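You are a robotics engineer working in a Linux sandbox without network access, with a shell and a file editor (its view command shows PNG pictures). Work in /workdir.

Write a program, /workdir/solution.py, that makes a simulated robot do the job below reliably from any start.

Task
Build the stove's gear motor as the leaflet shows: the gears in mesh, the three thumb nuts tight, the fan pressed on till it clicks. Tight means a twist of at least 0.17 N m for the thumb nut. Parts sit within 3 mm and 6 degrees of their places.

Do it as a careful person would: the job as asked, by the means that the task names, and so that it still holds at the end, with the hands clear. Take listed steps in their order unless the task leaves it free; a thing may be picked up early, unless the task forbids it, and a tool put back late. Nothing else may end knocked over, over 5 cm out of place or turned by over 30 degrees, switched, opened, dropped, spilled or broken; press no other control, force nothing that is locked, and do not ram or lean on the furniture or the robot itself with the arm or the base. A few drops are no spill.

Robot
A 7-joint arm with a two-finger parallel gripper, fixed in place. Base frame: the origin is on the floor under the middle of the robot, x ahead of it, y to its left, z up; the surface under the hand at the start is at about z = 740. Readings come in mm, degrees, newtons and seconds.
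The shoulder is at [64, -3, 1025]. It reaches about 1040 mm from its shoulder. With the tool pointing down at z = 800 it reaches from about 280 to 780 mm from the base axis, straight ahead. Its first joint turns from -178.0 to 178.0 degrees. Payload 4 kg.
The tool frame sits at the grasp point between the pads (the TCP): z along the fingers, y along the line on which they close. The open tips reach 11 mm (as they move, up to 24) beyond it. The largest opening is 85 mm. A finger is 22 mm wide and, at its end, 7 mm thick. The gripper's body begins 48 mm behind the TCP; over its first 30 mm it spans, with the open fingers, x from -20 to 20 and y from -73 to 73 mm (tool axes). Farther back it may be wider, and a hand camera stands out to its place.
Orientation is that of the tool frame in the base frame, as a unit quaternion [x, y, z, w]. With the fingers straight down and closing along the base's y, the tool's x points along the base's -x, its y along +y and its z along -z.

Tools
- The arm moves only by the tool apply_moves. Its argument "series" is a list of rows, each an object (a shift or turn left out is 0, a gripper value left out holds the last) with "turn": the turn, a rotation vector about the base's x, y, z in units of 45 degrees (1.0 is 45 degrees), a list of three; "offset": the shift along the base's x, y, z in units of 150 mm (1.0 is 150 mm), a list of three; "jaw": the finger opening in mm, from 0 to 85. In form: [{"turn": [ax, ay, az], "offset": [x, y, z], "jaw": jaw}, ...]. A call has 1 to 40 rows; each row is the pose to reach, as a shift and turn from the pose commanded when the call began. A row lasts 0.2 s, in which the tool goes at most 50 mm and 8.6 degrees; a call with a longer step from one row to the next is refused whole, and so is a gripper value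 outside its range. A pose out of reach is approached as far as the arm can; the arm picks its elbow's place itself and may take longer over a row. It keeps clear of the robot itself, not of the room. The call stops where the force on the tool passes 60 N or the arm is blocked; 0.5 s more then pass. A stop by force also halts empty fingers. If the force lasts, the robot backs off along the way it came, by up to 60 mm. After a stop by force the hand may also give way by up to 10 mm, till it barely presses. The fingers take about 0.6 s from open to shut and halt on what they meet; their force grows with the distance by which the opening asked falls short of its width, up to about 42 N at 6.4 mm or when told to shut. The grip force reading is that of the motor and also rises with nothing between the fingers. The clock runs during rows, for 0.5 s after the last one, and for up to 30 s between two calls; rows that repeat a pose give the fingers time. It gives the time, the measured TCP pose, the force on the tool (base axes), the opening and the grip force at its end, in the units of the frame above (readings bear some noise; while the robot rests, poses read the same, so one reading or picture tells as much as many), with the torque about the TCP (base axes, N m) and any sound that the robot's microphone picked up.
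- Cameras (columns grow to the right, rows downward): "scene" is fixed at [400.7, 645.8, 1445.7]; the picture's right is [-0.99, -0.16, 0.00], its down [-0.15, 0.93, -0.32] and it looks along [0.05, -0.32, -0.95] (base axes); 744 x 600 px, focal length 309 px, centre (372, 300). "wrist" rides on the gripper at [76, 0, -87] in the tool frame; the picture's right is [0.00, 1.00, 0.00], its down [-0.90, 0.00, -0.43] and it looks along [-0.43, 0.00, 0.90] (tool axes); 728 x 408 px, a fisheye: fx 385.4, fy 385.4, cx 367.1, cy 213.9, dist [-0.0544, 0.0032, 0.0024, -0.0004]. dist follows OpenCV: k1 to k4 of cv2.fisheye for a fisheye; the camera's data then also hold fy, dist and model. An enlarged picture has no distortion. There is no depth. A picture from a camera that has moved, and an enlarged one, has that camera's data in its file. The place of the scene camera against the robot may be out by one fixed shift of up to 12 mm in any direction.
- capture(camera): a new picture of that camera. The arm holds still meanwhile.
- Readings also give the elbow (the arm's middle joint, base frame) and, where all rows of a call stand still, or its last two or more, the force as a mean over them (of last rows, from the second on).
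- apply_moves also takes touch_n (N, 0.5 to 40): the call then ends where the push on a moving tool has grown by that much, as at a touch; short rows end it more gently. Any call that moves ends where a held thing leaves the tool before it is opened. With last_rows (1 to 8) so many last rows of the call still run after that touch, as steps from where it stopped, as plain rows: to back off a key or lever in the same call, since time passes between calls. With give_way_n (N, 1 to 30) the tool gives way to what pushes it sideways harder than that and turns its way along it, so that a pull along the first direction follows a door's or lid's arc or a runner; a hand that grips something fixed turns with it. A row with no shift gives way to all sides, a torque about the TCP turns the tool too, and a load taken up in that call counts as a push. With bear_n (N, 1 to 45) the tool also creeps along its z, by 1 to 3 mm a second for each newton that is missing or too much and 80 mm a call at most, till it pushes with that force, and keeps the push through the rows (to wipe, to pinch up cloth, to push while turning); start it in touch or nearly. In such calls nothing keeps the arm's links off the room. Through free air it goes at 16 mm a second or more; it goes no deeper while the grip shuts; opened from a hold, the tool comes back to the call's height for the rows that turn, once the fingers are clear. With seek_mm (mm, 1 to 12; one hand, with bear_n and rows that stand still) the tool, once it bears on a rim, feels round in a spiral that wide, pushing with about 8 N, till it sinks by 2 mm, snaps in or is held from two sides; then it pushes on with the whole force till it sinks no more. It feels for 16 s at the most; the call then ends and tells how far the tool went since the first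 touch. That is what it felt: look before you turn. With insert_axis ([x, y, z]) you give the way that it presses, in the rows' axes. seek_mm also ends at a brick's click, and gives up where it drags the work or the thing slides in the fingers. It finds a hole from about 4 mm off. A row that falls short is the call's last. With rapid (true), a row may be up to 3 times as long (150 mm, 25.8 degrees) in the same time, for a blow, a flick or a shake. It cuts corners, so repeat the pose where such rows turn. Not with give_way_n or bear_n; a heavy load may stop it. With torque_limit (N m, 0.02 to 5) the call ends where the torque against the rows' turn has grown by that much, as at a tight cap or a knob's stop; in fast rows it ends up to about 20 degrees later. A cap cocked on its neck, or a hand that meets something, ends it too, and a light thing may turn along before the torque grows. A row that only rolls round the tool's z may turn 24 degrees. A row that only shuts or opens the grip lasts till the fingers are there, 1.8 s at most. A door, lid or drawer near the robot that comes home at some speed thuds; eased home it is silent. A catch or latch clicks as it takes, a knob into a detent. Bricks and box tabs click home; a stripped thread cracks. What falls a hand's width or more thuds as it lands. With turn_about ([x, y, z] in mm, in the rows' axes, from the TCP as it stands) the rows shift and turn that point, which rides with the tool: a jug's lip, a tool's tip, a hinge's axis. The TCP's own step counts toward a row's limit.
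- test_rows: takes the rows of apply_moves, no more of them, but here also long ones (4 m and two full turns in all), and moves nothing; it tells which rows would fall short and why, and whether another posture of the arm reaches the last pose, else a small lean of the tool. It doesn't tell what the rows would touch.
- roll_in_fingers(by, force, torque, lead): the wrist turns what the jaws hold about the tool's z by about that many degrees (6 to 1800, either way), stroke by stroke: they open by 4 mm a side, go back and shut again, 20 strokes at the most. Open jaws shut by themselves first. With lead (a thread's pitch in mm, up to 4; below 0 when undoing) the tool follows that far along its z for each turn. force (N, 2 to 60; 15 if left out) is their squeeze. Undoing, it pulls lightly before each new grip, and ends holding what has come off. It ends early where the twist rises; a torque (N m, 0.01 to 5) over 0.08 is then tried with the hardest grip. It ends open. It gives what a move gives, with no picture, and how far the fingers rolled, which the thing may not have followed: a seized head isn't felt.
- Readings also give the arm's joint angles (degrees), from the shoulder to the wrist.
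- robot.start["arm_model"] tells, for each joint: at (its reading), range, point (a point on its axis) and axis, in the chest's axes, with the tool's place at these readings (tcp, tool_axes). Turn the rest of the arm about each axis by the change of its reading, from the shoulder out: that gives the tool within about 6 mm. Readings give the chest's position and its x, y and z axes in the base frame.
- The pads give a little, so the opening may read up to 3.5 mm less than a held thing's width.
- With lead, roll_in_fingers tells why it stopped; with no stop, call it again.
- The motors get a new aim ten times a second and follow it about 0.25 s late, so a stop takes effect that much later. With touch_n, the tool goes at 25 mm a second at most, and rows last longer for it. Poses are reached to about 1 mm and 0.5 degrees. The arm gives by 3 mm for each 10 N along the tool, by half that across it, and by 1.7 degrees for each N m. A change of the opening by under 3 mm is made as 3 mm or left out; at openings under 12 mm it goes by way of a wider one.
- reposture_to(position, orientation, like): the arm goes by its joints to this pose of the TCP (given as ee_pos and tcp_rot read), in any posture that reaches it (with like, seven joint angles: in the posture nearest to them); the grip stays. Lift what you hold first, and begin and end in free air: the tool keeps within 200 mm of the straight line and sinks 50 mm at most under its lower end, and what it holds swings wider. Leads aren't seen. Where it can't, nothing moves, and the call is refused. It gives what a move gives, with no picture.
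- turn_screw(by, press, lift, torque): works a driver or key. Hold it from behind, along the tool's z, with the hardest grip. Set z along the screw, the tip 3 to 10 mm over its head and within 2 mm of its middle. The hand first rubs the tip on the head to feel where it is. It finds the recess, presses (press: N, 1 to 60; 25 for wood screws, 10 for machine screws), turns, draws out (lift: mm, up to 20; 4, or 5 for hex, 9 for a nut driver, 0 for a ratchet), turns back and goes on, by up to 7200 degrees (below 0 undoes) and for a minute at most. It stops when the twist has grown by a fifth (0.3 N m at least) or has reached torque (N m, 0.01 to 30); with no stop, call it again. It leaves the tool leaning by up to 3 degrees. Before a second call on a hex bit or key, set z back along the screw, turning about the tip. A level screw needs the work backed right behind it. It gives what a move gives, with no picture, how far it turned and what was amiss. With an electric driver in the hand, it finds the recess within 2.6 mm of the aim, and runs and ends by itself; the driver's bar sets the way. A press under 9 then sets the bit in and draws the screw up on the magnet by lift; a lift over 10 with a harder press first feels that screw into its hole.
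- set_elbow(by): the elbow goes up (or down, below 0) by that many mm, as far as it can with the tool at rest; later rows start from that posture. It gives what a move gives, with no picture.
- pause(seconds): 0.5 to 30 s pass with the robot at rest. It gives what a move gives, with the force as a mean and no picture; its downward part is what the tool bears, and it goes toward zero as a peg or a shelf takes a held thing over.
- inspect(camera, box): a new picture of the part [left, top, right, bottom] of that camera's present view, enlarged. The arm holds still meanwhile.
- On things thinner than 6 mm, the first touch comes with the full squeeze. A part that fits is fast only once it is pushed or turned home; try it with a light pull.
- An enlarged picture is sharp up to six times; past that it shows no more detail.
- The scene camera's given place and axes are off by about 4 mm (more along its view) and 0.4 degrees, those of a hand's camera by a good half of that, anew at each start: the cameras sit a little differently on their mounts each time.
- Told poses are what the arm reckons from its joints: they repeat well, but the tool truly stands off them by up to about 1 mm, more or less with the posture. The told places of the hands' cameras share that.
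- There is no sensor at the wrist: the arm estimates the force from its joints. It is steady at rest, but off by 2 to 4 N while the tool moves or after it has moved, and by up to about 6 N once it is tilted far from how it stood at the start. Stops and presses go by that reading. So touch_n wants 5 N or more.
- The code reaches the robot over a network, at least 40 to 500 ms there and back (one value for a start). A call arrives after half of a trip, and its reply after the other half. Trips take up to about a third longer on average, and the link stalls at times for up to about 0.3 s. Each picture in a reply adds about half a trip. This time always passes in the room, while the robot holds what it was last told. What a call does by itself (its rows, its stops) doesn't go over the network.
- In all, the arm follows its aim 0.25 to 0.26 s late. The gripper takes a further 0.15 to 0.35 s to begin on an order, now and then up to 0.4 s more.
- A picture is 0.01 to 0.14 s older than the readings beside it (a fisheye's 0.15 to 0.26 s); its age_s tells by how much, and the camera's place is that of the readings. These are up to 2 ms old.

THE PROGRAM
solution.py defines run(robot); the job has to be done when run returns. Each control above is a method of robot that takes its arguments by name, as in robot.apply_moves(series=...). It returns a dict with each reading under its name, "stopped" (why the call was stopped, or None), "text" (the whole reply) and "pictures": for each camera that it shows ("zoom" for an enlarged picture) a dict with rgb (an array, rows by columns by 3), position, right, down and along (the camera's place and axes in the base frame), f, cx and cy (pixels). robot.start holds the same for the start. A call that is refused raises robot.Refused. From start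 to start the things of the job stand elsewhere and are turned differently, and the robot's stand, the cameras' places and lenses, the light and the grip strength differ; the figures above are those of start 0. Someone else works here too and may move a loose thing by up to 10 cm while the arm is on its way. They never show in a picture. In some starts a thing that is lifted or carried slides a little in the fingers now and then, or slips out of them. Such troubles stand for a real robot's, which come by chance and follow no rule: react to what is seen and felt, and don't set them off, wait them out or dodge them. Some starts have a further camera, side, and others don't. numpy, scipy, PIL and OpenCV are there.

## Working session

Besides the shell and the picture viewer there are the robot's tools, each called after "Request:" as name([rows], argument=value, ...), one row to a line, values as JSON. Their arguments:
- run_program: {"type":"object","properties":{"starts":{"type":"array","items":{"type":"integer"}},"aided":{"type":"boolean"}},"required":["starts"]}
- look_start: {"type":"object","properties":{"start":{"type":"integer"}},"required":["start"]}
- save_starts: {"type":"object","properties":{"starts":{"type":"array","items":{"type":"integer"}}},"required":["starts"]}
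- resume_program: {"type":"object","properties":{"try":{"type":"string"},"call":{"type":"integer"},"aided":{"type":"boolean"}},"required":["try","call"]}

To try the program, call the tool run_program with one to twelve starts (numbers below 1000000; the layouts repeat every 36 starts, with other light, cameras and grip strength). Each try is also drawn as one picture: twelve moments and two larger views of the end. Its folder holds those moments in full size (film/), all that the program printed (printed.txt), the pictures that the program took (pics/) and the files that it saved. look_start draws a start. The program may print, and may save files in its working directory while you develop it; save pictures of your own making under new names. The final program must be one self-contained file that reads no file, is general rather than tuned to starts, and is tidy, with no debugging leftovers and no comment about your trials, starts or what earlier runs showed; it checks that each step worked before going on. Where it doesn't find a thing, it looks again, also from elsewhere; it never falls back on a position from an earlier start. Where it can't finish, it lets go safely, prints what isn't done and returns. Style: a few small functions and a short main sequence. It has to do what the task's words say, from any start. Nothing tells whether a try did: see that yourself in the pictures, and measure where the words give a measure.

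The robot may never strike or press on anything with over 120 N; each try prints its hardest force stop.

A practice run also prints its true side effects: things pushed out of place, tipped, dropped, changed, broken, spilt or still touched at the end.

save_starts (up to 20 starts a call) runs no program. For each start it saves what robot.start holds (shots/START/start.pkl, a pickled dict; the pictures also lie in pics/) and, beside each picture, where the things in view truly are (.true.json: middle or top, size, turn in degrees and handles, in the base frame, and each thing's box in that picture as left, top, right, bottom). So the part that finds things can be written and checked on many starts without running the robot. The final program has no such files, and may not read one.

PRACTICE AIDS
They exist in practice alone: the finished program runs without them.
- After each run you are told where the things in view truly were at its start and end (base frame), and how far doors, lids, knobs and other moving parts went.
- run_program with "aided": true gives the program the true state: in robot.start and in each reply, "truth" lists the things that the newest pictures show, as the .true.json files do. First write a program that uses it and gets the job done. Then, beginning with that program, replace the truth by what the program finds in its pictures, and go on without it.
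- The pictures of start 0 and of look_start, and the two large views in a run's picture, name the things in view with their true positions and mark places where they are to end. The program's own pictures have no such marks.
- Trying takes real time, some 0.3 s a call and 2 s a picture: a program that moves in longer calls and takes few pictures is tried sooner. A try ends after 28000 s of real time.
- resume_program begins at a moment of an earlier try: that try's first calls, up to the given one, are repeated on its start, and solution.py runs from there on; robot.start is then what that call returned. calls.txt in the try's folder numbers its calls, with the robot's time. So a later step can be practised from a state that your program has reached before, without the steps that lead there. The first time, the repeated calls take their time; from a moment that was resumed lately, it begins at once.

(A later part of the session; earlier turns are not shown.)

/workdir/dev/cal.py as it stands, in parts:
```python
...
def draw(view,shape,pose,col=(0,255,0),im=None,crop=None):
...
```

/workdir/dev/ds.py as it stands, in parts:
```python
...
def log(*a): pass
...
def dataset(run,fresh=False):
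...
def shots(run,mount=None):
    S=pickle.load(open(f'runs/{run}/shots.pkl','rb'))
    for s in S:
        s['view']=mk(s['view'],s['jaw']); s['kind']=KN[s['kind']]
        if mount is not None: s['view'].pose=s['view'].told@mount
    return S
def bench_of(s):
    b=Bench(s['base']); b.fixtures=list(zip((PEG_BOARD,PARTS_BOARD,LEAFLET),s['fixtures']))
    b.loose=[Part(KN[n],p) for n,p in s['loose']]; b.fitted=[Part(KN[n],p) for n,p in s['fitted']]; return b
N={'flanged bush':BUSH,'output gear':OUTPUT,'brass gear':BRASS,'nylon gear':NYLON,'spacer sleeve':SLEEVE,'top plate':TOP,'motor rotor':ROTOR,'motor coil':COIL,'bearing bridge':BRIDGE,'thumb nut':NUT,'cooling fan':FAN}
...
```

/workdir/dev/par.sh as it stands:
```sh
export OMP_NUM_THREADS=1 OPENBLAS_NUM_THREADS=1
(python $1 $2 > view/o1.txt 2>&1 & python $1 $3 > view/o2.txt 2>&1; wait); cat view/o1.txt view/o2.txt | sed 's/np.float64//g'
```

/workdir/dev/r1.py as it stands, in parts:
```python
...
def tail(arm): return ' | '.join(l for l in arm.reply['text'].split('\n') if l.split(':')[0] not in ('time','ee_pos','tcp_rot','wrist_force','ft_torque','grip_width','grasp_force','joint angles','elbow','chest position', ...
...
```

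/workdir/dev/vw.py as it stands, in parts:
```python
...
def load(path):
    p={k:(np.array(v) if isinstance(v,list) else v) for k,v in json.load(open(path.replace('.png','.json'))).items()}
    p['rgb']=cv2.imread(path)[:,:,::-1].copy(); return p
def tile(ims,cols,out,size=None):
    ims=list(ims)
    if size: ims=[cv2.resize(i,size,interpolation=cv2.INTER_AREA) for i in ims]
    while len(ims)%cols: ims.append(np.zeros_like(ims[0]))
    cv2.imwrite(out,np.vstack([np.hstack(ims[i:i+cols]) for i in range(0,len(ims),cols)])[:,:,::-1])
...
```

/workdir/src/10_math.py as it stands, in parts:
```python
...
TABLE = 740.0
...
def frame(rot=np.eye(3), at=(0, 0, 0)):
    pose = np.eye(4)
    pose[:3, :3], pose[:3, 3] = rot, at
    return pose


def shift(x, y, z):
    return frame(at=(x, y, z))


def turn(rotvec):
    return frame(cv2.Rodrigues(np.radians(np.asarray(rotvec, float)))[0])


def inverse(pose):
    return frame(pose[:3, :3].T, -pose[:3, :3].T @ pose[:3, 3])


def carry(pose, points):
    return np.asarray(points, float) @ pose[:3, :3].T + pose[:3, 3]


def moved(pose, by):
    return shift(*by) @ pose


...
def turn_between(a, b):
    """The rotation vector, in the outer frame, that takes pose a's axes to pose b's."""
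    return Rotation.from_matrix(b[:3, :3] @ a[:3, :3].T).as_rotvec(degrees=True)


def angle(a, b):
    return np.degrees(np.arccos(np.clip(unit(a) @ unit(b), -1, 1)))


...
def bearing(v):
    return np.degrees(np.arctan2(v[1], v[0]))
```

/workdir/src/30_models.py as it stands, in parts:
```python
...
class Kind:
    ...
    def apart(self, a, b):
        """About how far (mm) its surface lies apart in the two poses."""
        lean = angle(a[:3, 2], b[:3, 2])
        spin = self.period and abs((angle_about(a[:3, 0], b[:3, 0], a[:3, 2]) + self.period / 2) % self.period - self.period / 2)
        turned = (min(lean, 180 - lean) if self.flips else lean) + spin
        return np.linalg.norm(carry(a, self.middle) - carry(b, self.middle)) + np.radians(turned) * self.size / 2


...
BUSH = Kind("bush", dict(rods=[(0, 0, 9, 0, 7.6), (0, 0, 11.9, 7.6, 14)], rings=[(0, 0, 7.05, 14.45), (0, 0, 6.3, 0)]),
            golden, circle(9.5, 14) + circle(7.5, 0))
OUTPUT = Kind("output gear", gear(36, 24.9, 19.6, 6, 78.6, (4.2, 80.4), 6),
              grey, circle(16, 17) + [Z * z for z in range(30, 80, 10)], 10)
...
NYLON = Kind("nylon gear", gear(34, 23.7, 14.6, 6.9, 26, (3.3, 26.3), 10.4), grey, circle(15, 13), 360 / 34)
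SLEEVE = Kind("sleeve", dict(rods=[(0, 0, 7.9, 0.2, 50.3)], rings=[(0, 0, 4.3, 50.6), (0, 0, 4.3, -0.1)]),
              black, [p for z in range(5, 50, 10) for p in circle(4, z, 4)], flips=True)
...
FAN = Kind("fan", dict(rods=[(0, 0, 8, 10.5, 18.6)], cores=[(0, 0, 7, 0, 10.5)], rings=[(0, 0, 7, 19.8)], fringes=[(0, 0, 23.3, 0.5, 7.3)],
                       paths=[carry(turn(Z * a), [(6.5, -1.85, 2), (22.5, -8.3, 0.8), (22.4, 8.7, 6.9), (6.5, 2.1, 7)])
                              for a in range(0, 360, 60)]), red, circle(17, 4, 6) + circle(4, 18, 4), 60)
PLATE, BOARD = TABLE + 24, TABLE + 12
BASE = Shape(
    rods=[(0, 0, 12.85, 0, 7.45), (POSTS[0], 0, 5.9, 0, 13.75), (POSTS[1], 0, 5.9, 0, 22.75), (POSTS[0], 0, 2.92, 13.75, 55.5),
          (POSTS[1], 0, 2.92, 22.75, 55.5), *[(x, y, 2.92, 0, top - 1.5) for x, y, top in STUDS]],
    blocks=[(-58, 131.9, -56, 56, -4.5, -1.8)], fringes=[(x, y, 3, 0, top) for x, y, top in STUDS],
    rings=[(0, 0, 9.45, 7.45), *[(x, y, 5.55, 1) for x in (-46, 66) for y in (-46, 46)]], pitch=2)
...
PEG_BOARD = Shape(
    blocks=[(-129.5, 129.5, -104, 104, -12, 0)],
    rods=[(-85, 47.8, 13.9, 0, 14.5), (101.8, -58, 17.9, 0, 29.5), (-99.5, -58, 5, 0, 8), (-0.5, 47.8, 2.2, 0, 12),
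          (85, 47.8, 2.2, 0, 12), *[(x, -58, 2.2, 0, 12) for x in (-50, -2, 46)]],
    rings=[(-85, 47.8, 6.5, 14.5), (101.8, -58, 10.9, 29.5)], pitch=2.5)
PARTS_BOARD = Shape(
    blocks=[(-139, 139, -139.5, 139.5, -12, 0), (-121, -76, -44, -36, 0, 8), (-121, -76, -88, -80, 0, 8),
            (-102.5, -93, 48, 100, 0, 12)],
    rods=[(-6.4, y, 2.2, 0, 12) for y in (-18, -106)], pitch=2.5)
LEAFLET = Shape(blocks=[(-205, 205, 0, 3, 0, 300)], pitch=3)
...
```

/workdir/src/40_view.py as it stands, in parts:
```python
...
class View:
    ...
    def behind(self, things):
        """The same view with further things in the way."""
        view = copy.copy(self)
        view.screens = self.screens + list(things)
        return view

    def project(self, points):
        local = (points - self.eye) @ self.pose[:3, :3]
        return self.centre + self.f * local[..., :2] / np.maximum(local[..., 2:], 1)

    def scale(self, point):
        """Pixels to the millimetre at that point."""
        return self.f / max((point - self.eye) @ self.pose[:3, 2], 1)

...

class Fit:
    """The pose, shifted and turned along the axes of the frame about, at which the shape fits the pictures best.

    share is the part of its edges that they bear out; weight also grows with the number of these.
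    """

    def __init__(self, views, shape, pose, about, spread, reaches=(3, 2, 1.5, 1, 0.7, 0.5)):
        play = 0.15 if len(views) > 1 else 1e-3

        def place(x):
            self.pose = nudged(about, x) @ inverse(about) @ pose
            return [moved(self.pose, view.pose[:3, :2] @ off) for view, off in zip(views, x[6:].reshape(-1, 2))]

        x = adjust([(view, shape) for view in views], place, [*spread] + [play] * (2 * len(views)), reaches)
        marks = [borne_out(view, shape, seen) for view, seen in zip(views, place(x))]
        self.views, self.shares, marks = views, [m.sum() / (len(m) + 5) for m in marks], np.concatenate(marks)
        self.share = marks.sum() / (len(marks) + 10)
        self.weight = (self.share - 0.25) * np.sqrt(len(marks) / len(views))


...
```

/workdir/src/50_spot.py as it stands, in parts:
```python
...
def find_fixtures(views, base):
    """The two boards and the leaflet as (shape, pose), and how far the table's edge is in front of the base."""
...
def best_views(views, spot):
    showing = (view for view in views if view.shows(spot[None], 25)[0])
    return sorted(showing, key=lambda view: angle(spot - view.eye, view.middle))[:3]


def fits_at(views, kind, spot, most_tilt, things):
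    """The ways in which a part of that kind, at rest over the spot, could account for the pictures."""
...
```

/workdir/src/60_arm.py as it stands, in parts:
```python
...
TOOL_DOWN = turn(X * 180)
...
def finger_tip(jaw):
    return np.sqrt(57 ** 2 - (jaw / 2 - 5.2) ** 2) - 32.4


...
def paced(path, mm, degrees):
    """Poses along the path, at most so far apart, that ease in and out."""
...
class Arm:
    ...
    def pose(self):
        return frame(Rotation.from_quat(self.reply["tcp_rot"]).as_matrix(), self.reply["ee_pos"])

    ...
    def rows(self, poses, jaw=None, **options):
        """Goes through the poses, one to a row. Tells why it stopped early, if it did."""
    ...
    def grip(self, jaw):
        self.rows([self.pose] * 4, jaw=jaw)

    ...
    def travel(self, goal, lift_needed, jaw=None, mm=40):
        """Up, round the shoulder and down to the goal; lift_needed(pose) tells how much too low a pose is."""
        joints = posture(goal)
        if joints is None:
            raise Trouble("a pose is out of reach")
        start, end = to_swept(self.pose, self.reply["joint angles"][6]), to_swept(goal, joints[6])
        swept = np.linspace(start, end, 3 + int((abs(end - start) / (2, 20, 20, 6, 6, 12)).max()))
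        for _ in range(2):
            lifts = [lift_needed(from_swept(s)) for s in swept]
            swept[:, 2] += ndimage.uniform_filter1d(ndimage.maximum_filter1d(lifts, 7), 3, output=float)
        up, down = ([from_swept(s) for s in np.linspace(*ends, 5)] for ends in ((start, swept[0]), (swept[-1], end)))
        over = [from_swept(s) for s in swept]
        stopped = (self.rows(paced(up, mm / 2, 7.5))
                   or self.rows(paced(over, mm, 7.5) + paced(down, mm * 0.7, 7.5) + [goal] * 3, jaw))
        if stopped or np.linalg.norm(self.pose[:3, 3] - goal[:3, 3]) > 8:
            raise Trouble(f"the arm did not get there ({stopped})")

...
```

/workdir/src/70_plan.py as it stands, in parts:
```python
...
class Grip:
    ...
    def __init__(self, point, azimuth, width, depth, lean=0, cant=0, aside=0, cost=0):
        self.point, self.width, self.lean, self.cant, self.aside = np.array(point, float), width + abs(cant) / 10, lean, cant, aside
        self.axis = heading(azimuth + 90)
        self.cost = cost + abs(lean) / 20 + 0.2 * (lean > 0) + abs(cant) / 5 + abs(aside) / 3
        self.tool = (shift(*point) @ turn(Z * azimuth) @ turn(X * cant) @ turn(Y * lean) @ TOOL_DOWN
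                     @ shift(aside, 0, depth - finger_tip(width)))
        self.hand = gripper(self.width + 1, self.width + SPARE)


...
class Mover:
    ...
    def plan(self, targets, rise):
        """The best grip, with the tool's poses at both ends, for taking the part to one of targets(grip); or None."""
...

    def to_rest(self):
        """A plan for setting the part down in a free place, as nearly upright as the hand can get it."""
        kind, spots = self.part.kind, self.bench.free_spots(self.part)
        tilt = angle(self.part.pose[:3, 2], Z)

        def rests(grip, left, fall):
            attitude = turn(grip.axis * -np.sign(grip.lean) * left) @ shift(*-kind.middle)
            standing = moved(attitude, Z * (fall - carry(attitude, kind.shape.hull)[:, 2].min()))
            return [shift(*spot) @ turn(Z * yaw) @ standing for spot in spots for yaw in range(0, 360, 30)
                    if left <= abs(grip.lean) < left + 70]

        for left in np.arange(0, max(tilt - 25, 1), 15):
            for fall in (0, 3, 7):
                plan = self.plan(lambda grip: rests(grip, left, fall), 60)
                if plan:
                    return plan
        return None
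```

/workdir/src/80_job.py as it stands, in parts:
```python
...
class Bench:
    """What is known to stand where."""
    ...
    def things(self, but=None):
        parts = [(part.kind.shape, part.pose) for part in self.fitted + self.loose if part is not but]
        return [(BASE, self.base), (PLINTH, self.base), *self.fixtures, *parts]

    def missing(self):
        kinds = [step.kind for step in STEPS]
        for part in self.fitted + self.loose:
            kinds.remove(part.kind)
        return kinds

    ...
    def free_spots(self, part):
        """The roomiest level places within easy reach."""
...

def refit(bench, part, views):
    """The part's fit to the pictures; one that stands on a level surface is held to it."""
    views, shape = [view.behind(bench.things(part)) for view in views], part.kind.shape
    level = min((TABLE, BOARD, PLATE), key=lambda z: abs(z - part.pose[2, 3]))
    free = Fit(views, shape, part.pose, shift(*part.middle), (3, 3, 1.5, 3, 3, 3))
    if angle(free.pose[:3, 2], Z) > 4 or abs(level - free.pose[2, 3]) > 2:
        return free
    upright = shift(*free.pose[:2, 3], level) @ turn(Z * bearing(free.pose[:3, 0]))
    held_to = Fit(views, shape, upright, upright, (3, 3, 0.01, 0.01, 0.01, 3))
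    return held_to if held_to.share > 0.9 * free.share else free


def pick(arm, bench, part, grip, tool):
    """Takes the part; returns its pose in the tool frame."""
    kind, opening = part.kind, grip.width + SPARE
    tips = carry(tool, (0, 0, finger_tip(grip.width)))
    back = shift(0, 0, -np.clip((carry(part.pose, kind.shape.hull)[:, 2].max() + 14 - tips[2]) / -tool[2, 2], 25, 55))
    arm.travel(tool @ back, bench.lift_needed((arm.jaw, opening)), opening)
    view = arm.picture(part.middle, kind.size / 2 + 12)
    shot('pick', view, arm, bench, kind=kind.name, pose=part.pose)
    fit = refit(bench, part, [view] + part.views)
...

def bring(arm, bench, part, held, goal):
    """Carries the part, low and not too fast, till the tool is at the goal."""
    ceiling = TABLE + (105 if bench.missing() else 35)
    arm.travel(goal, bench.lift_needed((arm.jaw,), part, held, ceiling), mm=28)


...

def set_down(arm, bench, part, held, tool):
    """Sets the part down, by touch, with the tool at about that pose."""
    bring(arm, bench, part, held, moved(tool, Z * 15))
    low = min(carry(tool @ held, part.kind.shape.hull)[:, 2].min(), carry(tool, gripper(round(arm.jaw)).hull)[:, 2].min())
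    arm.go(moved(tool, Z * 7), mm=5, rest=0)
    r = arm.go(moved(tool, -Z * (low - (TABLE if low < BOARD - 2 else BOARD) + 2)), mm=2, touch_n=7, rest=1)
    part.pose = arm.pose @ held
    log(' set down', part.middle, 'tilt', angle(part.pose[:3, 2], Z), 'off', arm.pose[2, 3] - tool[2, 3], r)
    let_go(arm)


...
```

```bash
cd /workdir; for s in 38 45 43 46 61 62; do grep -A8 "step 3 " runs/017_start$s/log.txt | grep -v "^==\|^pick sl" | cut -c1-130| sed '/seated/q'; done; cat > dev/t15.py <<'E'
exec(open('dev/ds.py').read())
ims=[]
for r in ('38','45','61'):
    S=[s for s in shots('017_start'+r) if s['kind'] is NYLON and s['tag']=='sight']; s=S[0]; v=s['view']; k=NYLON
    pads=v.tool@shift(0,0,finger_tip(s['jaw'])-6)
    f=Fit([v],k.shape,s['pose'],pads,(1.5,1.5,.2,.3,.7,2))
    im=draw(v,k.shape,f.pose); im=draw(v.behind([(k.shape,f.pose)]),BASE,s['state']['base'],(255,0,255),im); ims.append(im[60:620,84:644])
tile(ims,3,'view/a.png')
E
python dev/t15.py
```

```text
pick nylon gear grip (0.00 0.00 21.5) 0.00 share (0.56 0.79 0.72 0.64) moved 0.16 tilt 0.00 z 740.00
 sight share 0.60 0.61 slid (0.04 -0.34 0.01) (0.01 0.03 0.27) host (-0.03 0.10 -0.00)
  above off (0.12 -0.07 35.8) F 0.40 jaw 13.60 
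  lowered off (0.33 -0.28 31.9) F -0.40 jaw 13.60 
  sought off (-0.44 -0.35 0.12) F 0.70 jaw 13.60 the tool went since the first touch: [-0.4, -0.8, -31.9]
 seated share 0.64 off (-0.13 -0.11 0.79) tilt 0.09
pick nylon gear grip (0.00 0.00 21.5) 0.00 share (0.67 0.68 0.70) moved 0.16 tilt 0.00 z 740.00
 sight share 0.57 0.57 slid (-1.1 -0.28 -0.04) (0.01 -0.17 0.50) host (-0.21 0.15 0.00)
  above off (0.05 -0.19 36.2) F 1.00 jaw 13.70 
  lowered off (0.07 0.03 31.8) F 0.80 jaw 13.70 
  sought off (-0.57 -0.06 0.26) F 1.20 jaw 13.70 the tool went since the first touch: [-0.5, -0.5, -31.8]
 seated share 0.62 off (-0.07 -0.06 1.1) tilt 0.07
pick nylon gear grip (0.00 0.00 21.5) 0.00 share (0.69 0.00 0.00 0.00) moved 1.94 tilt 0.00 z 740.00
 sight share 0.62 0.64 slid (-0.07 0.22 0.01) (0.01 0.11 -0.16) host (0.24 -0.19 0.00)
  above off (0.14 -0.40 36.9) F 0.00 jaw 13.70 
  lowered off (0.03 -0.01 0.29) F 4.60 jaw 13.70 
 seated share 0.66 off (0.04 -0.03 0.47) tilt 0.07
pick nylon gear grip (0.00 0.00 21.5) 0.00 share (0.70 0.78 0.65 0.84) moved 1.45 tilt 0.56 z 741.12
 sight share 0.61 0.64 slid (-0.15 -0.56 0.02) (0.01 0.13 0.19) host (0.31 -0.27 0.00)
  above off (-0.15 0.73 35.7) F 1.10 jaw 14.00 
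  lowered off (0.25 -0.19 1.3) F 3.30 jaw 14.00 
 seated share 0.63 off (-0.01 -0.05 0.48) tilt 0.07
pick nylon gear grip (0.00 0.00 21.5) -7.50 share (0.66 0.65 0.83 0.70) moved 0.20 tilt 6.25 z 741.29
 sight share 0.52 0.52 slid (0.45 0.69 -0.00) (0.00 -0.00 -0.32) host (-0.10 -0.01 -0.00)
  above off (0.68 -0.14 36.3) F 0.10 jaw 13.70 
  lowered off (-0.03 -0.00 -0.01) F 3.00 jaw 13.70 
 seated share 0.66 off (-0.07 -0.02 0.00) tilt 0.05
pick nylon gear grip (0.00 0.00 21.5) 0.00 share (0.69 0.78 0.71 0.44) moved 0.64 tilt 0.00 z 740.00
 sight share 0.58 0.58 slid (0.13 0.24 -0.00) (0.01 -0.04 -0.17) host (-0.13 0.12 -0.00)
  above off (0.14 -0.06 36.1) F -0.10 jaw 13.90 
  lowered off (-0.13 -0.13 0.31) F 6.20 jaw 13.90 
 seated share 0.61 off (0.13 -0.01 0.68) tilt 0.06
```

View /workdir/view/a.png

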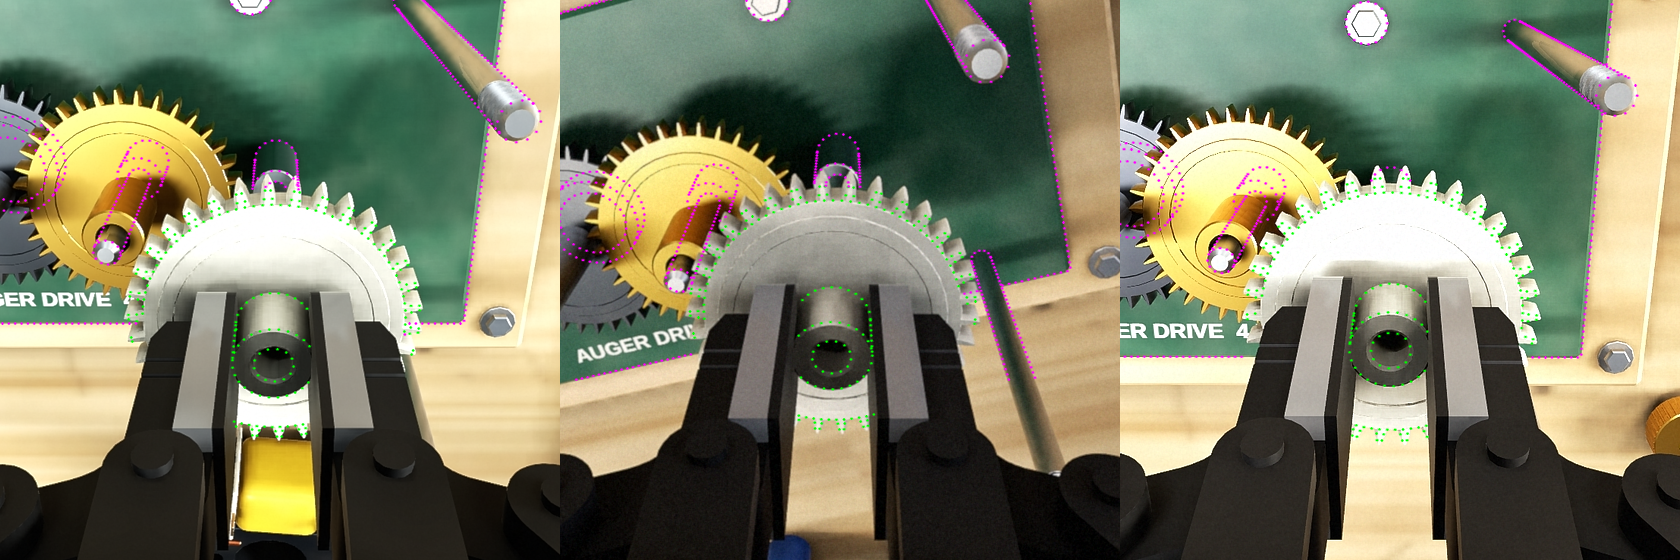

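```bash
cd /workdir; awk '$2>236 && $2<270' runs/017_start46/calls.txt | tr '\n' ';'; echo; awk '$2>222 && $2<250' runs/017_start65/calls.txt | tr '\n' ';'; cp solution.py view/keep.py; cat > solution.py <<'E'
def run(robot):
    print(robot.start['text'])
E
```

```text
111 237.4 s apply_moves;112 237.6 s inspect;113 238.7 s apply_moves;114 241.8 s apply_moves;115 245.5 s apply_moves;116 245.7 s inspect;117 247.0 s apply_moves;118 251.1 s apply_moves;119 252.4 s apply_moves;120 253.7 s apply_moves;121 255.6 s apply_moves;122 257.5 s apply_moves;123 261.6 s apply_moves;124 263.4 s apply_moves;125 267.3 s apply_moves;126 269.6 s apply_moves;
110 223.0 s apply_moves;111 229.3 s apply_moves;112 231.1 s apply_moves;113 237.4 s apply_moves;114 239.1 s apply_moves;115 241.4 s apply_moves;116 243.3 s apply_moves;117 245.8 s apply_moves;118 247.7 s apply_moves;
```

Request:
resume_program(try="017_start46", call=123)

```text
start 46: the program ran to its end; ended at 262 s after 0 calls; force stops 0; side effects: gm output is still touched; picture: runs/018_start46/film.png
truly, at the start (base frame, mm): flanged bush middle [146.0, 494.0, 747.0], turned 102.0 degrees; output gear middle [387.0, 281.0, 781.0], turned -65.0 degrees; brass gear middle [470.0, 495.0, 770.0], turned 62.0 degrees; nylon gear middle [483.0, 209.0, 753.0], turned -4.0 degrees; spacer sleeve middle [178.0, 438.0, 765.0], turned 63.0 degrees; spacer sleeve middle [409.0, 176.0, 765.0], turned 126.0 degrees; spacer sleeve middle [326.0, 493.0, 777.0], turned 45.0 degrees; motor rotor middle [233.0, 337.0, 780.0], turned 118.0 degrees; top plate middle [857.0, 161.0, 775.0], turned -54.0 degrees; motor coil middle [617.0, 116.0, 758.0], turned -104.0 degrees; bearing bridge middle [834.0, -122.0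, 750.0], turned -90.0 degrees; thumb nut middle [640.0, -63.0, 747.0], turned 161.0 degrees; thumb nut middle [826.0, 48.0, 759.0], turned -177.0 degrees; thumb nut middle [708.0, 131.0, 759.0], turned -131.0 degrees; cooling fan middle [921.0, -24.0, 757.0], turned -174.0 degrees; peg board middle [362.0, 473.0, 761.0], turned -39.0 degrees
truly, at the end (base frame, mm): output gear middle [543.0, 322.0, 807.0], turned -71.0 degrees; brass gear middle [470.0, 495.0, 770.0], turned 62.0 degrees; nylon gear middle [483.0, 209.0, 753.0], turned -4.0 degrees; spacer sleeve middle [178.0, 438.0, 765.0], turned 63.0 degrees; spacer sleeve middle [409.0, 176.0, 765.0], turned 126.0 degrees; spacer sleeve middle [326.0, 493.0, 777.0], turned 45.0 degrees; motor rotor middle [233.0, 337.0, 780.0], turned 118.0 degrees; top plate middle [857.0, 161.0, 775.0], turned -54.0 degrees; motor coil middle [624.0, 7.0, 754.0], turned -180.0 degrees; bearing bridge middle [834.0, -122.0, 750.0], turned -90.0 degrees; thumb nut middle [640.0, -63.0, 747.0], turned 161.0 degrees; thumb nut middle [826.0, 48.0, 759.0], turned -177.0 degrees; thumb nut middle [708.0, 131.0, 759.0], turned -131.0 degrees; cooling fan middle [921.0, -24.0, 757.0], turned -174.0 degrees; peg board middle [362.0, 473.0, 761.0], turned -39.0 degrees; gear motor leaflet middle [674.0, 556.0, 873.0], turned -44.0 degrees
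time: 261.6
ee_pos: [541.3, 321.4, 856.0]
tcp_rot: [0.966, 0.258, -0.001, -0.002]
wrist_force: [-3.6, -4.1, 15.7]
mean force: [-3.67, -4.05, 15.8]
ft_torque: [0.15, 0.07, 0.09]
grip_width: 11.5
grasp_force: 38.0
joint angles: [32.5, 46.2, -2.1, 72.5, 1.5, 61.3, -4.7]
elbow: [318.9, 158.1, 1316.1]
joints allow a turn about the tool's z of: [200.0, -210.0]
chest position: [-0.2, -0.2, 1024.8]
chest axes: [[1.0, 0.0, 0.0003], [0.0, 1.0, 0.0002], [-0.0003, -0.0002, 1.0]]
```

```bash
cd /workdir; cp view/keep.py solution.py
python - <<'E'
p='src/60_arm.py'; s=open(p).read()
s=s.replace('''        stopped = (self.rows(paced(up, mm / 2, 7.5))
                   or self.rows(paced(over, mm, 7.5) + paced(down, mm * 0.7, 7.5) + [goal] * 3, jaw))
        if stopped or np.linalg.norm(self.pose[:3, 3] - goal[:3, 3]) > 8:
''','''        stopped = (self.rows(paced(up, mm / 2, 7.5)) or self.rows(paced(over, mm, 7.5) + over[-1:] * 2, jaw)
                   or self.rows(paced(down, mm / 2, 7.5) + [goal] * 3, touch_n=16))
        if stopped or np.linalg.norm(self.pose[:3, 3] - goal[:3, 3]) > 8:
            log('   short by', self.pose[:3, 3] - goal[:3, 3], turn_between(self.pose, goal), 'joints', self.reply['joint angles'], 'planned', joints, 'F', self.reply['wrist_force'], tail(self))
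''')
open(p,'w').write(s)

p='src/70_plan.py'; s=open(p).read()
s=s.replace("turn(X * cant) @ turn(Y * lean) @ TOOL_DOWN","turn(Y * lean) @ turn(X * cant) @ TOOL_DOWN")
a=s.index('    def to_rest(self):')
s=s[:a]+'''    def to_rest(self):
        """A plan for setting the part down in a free place: as nearly upright as the hand can get it, else as it lies."""
        kind, spots = self.part.kind, self.bench.free_spots(self.part)

        def placed(pose, fall):
            centred = frame(pose[:3, :3]) @ shift(*-kind.middle)
            standing = moved(centred, Z * (fall - carry(centred, kind.shape.hull)[:, 2].min()))
            return [shift(*spot) @ turn(Z * yaw) @ standing for spot in spots for yaw in range(0, 360, 30)]

        def righted(left, fall):
            return lambda grip: left <= abs(grip.lean) < left + 70 and placed(turn(grip.axis * -np.sign(grip.lean) * left), fall)

        def as_it_lies(grip):
            return self.take(grip)[1] is not None and placed(self.take(grip)[1] @ inverse(grip.tool), 0)

        tilts = np.arange(0, max(angle(self.part.pose[:3, 2], Z) - 25, 1), 15)
        ways = [righted(left, fall) for left in tilts for fall in (0, 3, 7)] + [as_it_lies]
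        return next(filter(None, (self.plan(way, 60) for way in ways)), None)
'''
open(p,'w').write(s)

p='src/40_view.py'; s=open(p).read()
s=s.replace('''    share is the part of its edges that they bear out; weight also grows with the number of these.
    """

    def __init__(self, views, shape, pose, about, spread, reaches=(3, 2, 1.5, 1, 0.7, 0.5)):
        play = 0.15 if len(views) > 1 else 1e-3
''','''    share is the part of its edges that they bear out; weight also grows with the number of these.
    Each picture may be off by a little; with lead, the first is taken as it is.
    """

    def __init__(self, views, shape, pose, about, spread, reaches=(3, 2, 1.5, 1, 0.7, 0.5), lead=False):
        plays = [1e-3] + [1.0] * (len(views) - 1) if lead or len(views) == 1 else [PLAY] * len(views)
''')
s=s.replace("[*spread] + [play] * (2 * len(views))","[*spread, *np.repeat(plays, 2)]")
s=s.replace("class Fit:","PLAY = 0.5\n\n\nclass Fit:")
open(p,'w').write(s)

p='src/80_job.py'; s=open(p).read()
a=s.index('def refit('); b=s.index('def pick(')
s=s[:a]+'''def refit(bench, part, views):
    """The part's fit to the pictures, led by the first; one that stands on a level surface is held to it."""
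    views, shape, about = [view.behind(bench.things(part)) for view in views], part.kind.shape, shift(*part.middle)
    spins = (0, part.kind.period / 2) if 0 < part.kind.period < 20 else (0,)
    first = max((Fit(views[:1], shape, part.pose @ turn(Z * spin), about, (3, 3, 0.7, 3, 3, 4), reaches)
                 for spin in spins for reaches in ((2, 1.5, 1, 0.7), (6, 5, 4, 3, 2, 1.5, 1, 0.7))), key=lambda fit: fit.share)
    free = Fit(views, shape, first.pose, about, (2, 2, 1, 3, 3, 3), lead=True)
    level = min((TABLE, BOARD, PLATE), key=lambda z: abs(z - free.pose[2, 3]))
    if angle(free.pose[:3, 2], Z) > 4 or abs(level - free.pose[2, 3]) > 2.5:
        return free
    upright = shift(*free.pose[:2, 3], level) @ turn(Z * bearing(free.pose[:3, 0]))
    held_to = Fit(views, shape, upright, upright, (3, 3, 0.01, 0.01, 0.01, 3), lead=True)
    return held_to if held_to.share > 0.9 * free.share else free


'''+s[b:]
s=s.replace('''def bring(arm, bench, part, held, goal):
    """Carries the part, low and not too fast, till the tool is at the goal."""
    ceiling = TABLE + (105 if bench.missing() else 35)
''','''def bring(arm, bench, part, held, goal, high=False):
    """Carries the part, not too fast and as low as is safe, till the tool is at the goal."""
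    ceiling = TABLE + (175 if high else 105 if bench.missing() else 35)
''')
s=s.replace('''def set_down(arm, bench, part, held, tool):''','''def set_down(arm, bench, part, held, tool, high=False):''')
s=s.replace("bring(arm, bench, part, held, moved(tool, Z * 15))","bring(arm, bench, part, held, moved(tool, Z * 15), high)")
s=s.replace('''        part.pose = arm.pose @ held
        if arm.holds:
            set_down(arm, bench, part, held, start)''','''        part.pose = arm.pose @ held
        if arm.holds:
            log('  putting back')
            set_down(arm, bench, part, held, start, high=True)''')
open(p,'w').write(s)
E
cat > dev/t17.py <<'E'
"pick refits on failed shots"
exec(open('dev/ds.py').read())
for r,k,i in (('40',BUSH,1),('45',SLEEVE,2),('65',OUTPUT,0),('65',OUTPUT,2),('46',OUTPUT,1),('38',FAN,0)):
    S=[s for s in shots('017_start'+r) if s['kind'] is k and s['tag']=='pick']; s=S[i]; b=bench_of(s['state'])
    part=min(b.loose,key=lambda p:np.abs(p.pose-s['pose']).sum()); f=refit(b,part,[s['view']]); print(r,k.name,f.shares,k.apart(f.pose,part.pose),angle(f.pose[:3,2],Z))
E
python dev/t17.py
```

```text
40 bush [np.float64(0.8324824910320262)] 2.217328595298184 66.06598319192577
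45 sleeve [np.float64(0.5401550939918022)] 4.3790786718490855 76.4144308424086
65 output gear [np.float64(0.28917618323394306)] 8.157223421293116 99.29841022630755
65 output gear [np.float64(0.7514092946500146)] 4.495359430474835 110.64312312536995
46 output gear [np.float64(0.11010144781988869)] 4.139453365536968 104.28641822926502
38 fan [np.float64(0.07203180451556589)] 3.046357551276641 29.986365071137914
```

```bash
cd /workdir; cat >> dev/ds.py <<'E'
def survey_set(run):
    D=dataset(run); f=f'runs/{run}/fix2.pkl'
    if not os.path.exists(f):
        F,front=find_fixtures(D['survey'],D['base']); pickle.dump(([p for _,p in F],front),open(f,'wb'))
    P,front=pickle.load(open(f,'rb')); b=Bench(D['base']); b.front=front; b.fixtures=list(zip((PEG_BOARD,PARTS_BOARD,LEAFLET),P))
    D['parts']=[(N[t['name']],np.array(t['centre'],float),t['tilt']) for t in D['truth'] if t['name'] in N]
    return D,b
def right(k,pose,c,tilt):
    tl=angle(pose[:3,2],Z); tl=min(tl,180-tl) if k.flips else tl; tilt=min(tilt,180-tilt) if k.flips else tilt
    return np.linalg.norm(carry(pose,k.middle)-c)<5.5 and abs(tl-tilt)<7
ALL=[os.path.basename(os.path.dirname(f)) for f in sorted(glob.glob('runs/0[1-9][0-9]_*/data.pkl')) if not f.startswith('runs/010')]
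E
cat > dev/t18.py <<'E'
"own-kind search at the true spot"
exec(open('dev/ds.py').read())
rng=np.random.default_rng(0)
for run in ALL[int(sys.argv[1])::2]:
    D,b=survey_set(run); out=[]; t0=time.time(); sh=[]
    for k,c,tilt in D['parts']:
        spot=np.r_[c[:2]+rng.normal(0,4,2),TABLE+16]; near=best_views(D['survey'],spot)
        fits=list(fits_at(near,k,spot,k.usual_tilt,b.things())); f=max(fits,key=lambda f:f.weight,default=None)
        good=[g for g in fits if right(k,g.pose,c,tilt)]
        if f is None or f not in good: out.append(f'BAD {k.name} t{tilt} n{len(near)} {f and round(f.share,2)} {f and round(angle(f.pose[:3,2],Z))} good {[round(g.share,2) for g in good]}')
        elif f.share<.58: out.append(f'low {k.name} t{tilt} {f.share:.2f}')
    print(run,len(D['parts']),b.front,f'{time.time()-t0:.0f}s',out,flush=True)
E
time sh dev/par.sh dev/t18.py 0 1
```

```text
011_start0 15 234 6s ['low top plate t0 0.27']
011_start13 15 234 6s []
011_start21 15 234 6s ['low output gear t29 0.53']
011_start27 15 236 5s ['low bush t0 0.55', 'BAD nylon gear t0 n3 0.44 12 good [(0.42), (0.44)]', 'low sleeve t64 0.42']
011_start31 15 234 6s ['BAD output gear t0 n2 0.46 1 good []']
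011_start4 15 234 7s ['BAD output gear t0 n3 0.45 1 good []', 'low rotor t0 0.57']
012_start24 15 234 7s ['BAD top plate t0 n3 0.27 8 good [(0.17)]']
012_start8 15 234 6s []
013_start3 15 234 6s []
016_start18 15 234 7s []
017_start40 15 236 7s ['low output gear t0 0.56']
017_start45 15 234 6s ['BAD sleeve t90 n3 0.52 76 good [(0.43)]']
017_start61 15 234 6s ['low output gear t0 0.55', 'BAD rotor t0 n3 0.64 8 good [(0.62)]']
017_start65 15 234 6s ['low coil t8 0.55']
011_start10 15 234 6s ['BAD bush t0 n2 0.74 9 good [(0.73), (0.71)]', 'low brass gear t0 0.48', 'BAD bridge t88 n2 0.28 1 good []']
011_start2 15 234 6s []
011_start22 14 234 5s ['low top plate t0 0.49']
011_start29 15 236 6s ['low output gear t111 0.39', 'low coil t8 0.49']
011_start35 15 234 6s []
011_start7 15 234 6s ['low brass gear t4 0.47', 'BAD nut t0 n2 0.7 9 good [(0.7)]']
012_start5 15 234 6s []
013_start12 15 234 7s ['BAD bridge t0 n3 None None good []']
013_start8 15 234 6s ['BAD top plate t0 n3 0.28 2 good [(0.26)]']
017_start38 15 234 6s []
017_start43 15 234 6s []
017_start46 15 234 6s ['BAD bridge t88 n2 0.31 5 good []']
017_start62 15 236 6s []
real	2m54.772s
user	5m22.742s
sys	0m7.934s
```

```bash
cd /workdir; cat > dev/t19.py <<'E'
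exec(open('dev/ds.py').read())
ims=[]
for a in sys.argv[1:]:
    run,name,*tl=a.split(':'); D,b=survey_set(run)
    k,c,tilt=next(p for p in D['parts'] if p[0].name.startswith(name) and (not tl or p[2]==int(tl[0])))
    spot=np.r_[c[:2],TABLE+16]; near=best_views(D['survey'],spot)
    f=max(fits_at(near,k,spot,max(k.usual_tilt,tilt+15),b.things()),key=lambda f:f.weight,default=None)
    print(a,c,f and (round(f.share,2),np.round(f.shares,2),carry(f.pose,k.middle)-c))
    for v in (near*2)[:3]:
        im=draw(v,k.shape,f.pose) if f else v.rgb; uv=v.project(c); h=(k.size*.6+8)*v.scale(c); s=260/(2*h)
        ims.append(cv2.warpAffine(im,np.array([[s,0,130-s*uv[0]],[0,s,130-s*uv[1]]]),(260,260)))
tile(ims,6,'view/a.png')
E
python dev/t19.py 012_start24:top 011_start0:top 011_start31:out 011_start4:out 013_start12:bridge 011_start27:nylon 011_start27:sleeve:64 017_start45:sleeve:90
```

```text
012_start24:top [686. 172. 775.] (np.float64(0.22), array([0.18, 0.28, 0.19]), array([3.46, 0.47, 2.36]))
011_start0:top [736. 238. 775.] (np.float64(0.65), array([0.63, 0.59, 0.83]), array([ 0.86, -1.21, -2.47]))
011_start31:out [634. 347. 792.] (np.float64(0.45), array([0.65, 0.25]), array([-1.36,  2.21, -9.94]))
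011_start4:out [ 565. -304.  792.] (np.float64(0.47), array([0.37, 0.41, 0.7 ]), array([-1.81, -0.15, -4.36]))
013_start12:bridge [750.  57. 771.] None
011_start27:nylon [447. 133. 753.] (np.float64(0.58), array([0.68, 0.76, 0.3 ]), array([-1.45, -0.35,  1.91]))
011_start27:sleeve:64 [426. 344. 758.] (np.float64(0.42), array([0.52, 0.4 , 0.34]), array([-0.97,  0.23,  1.87]))
017_start45:sleeve:90 [383. 516. 748.] (np.float64(0.51), array([0.51, 0.38, 0.62]), array([-0.27, -1.98,  4.06]))
```

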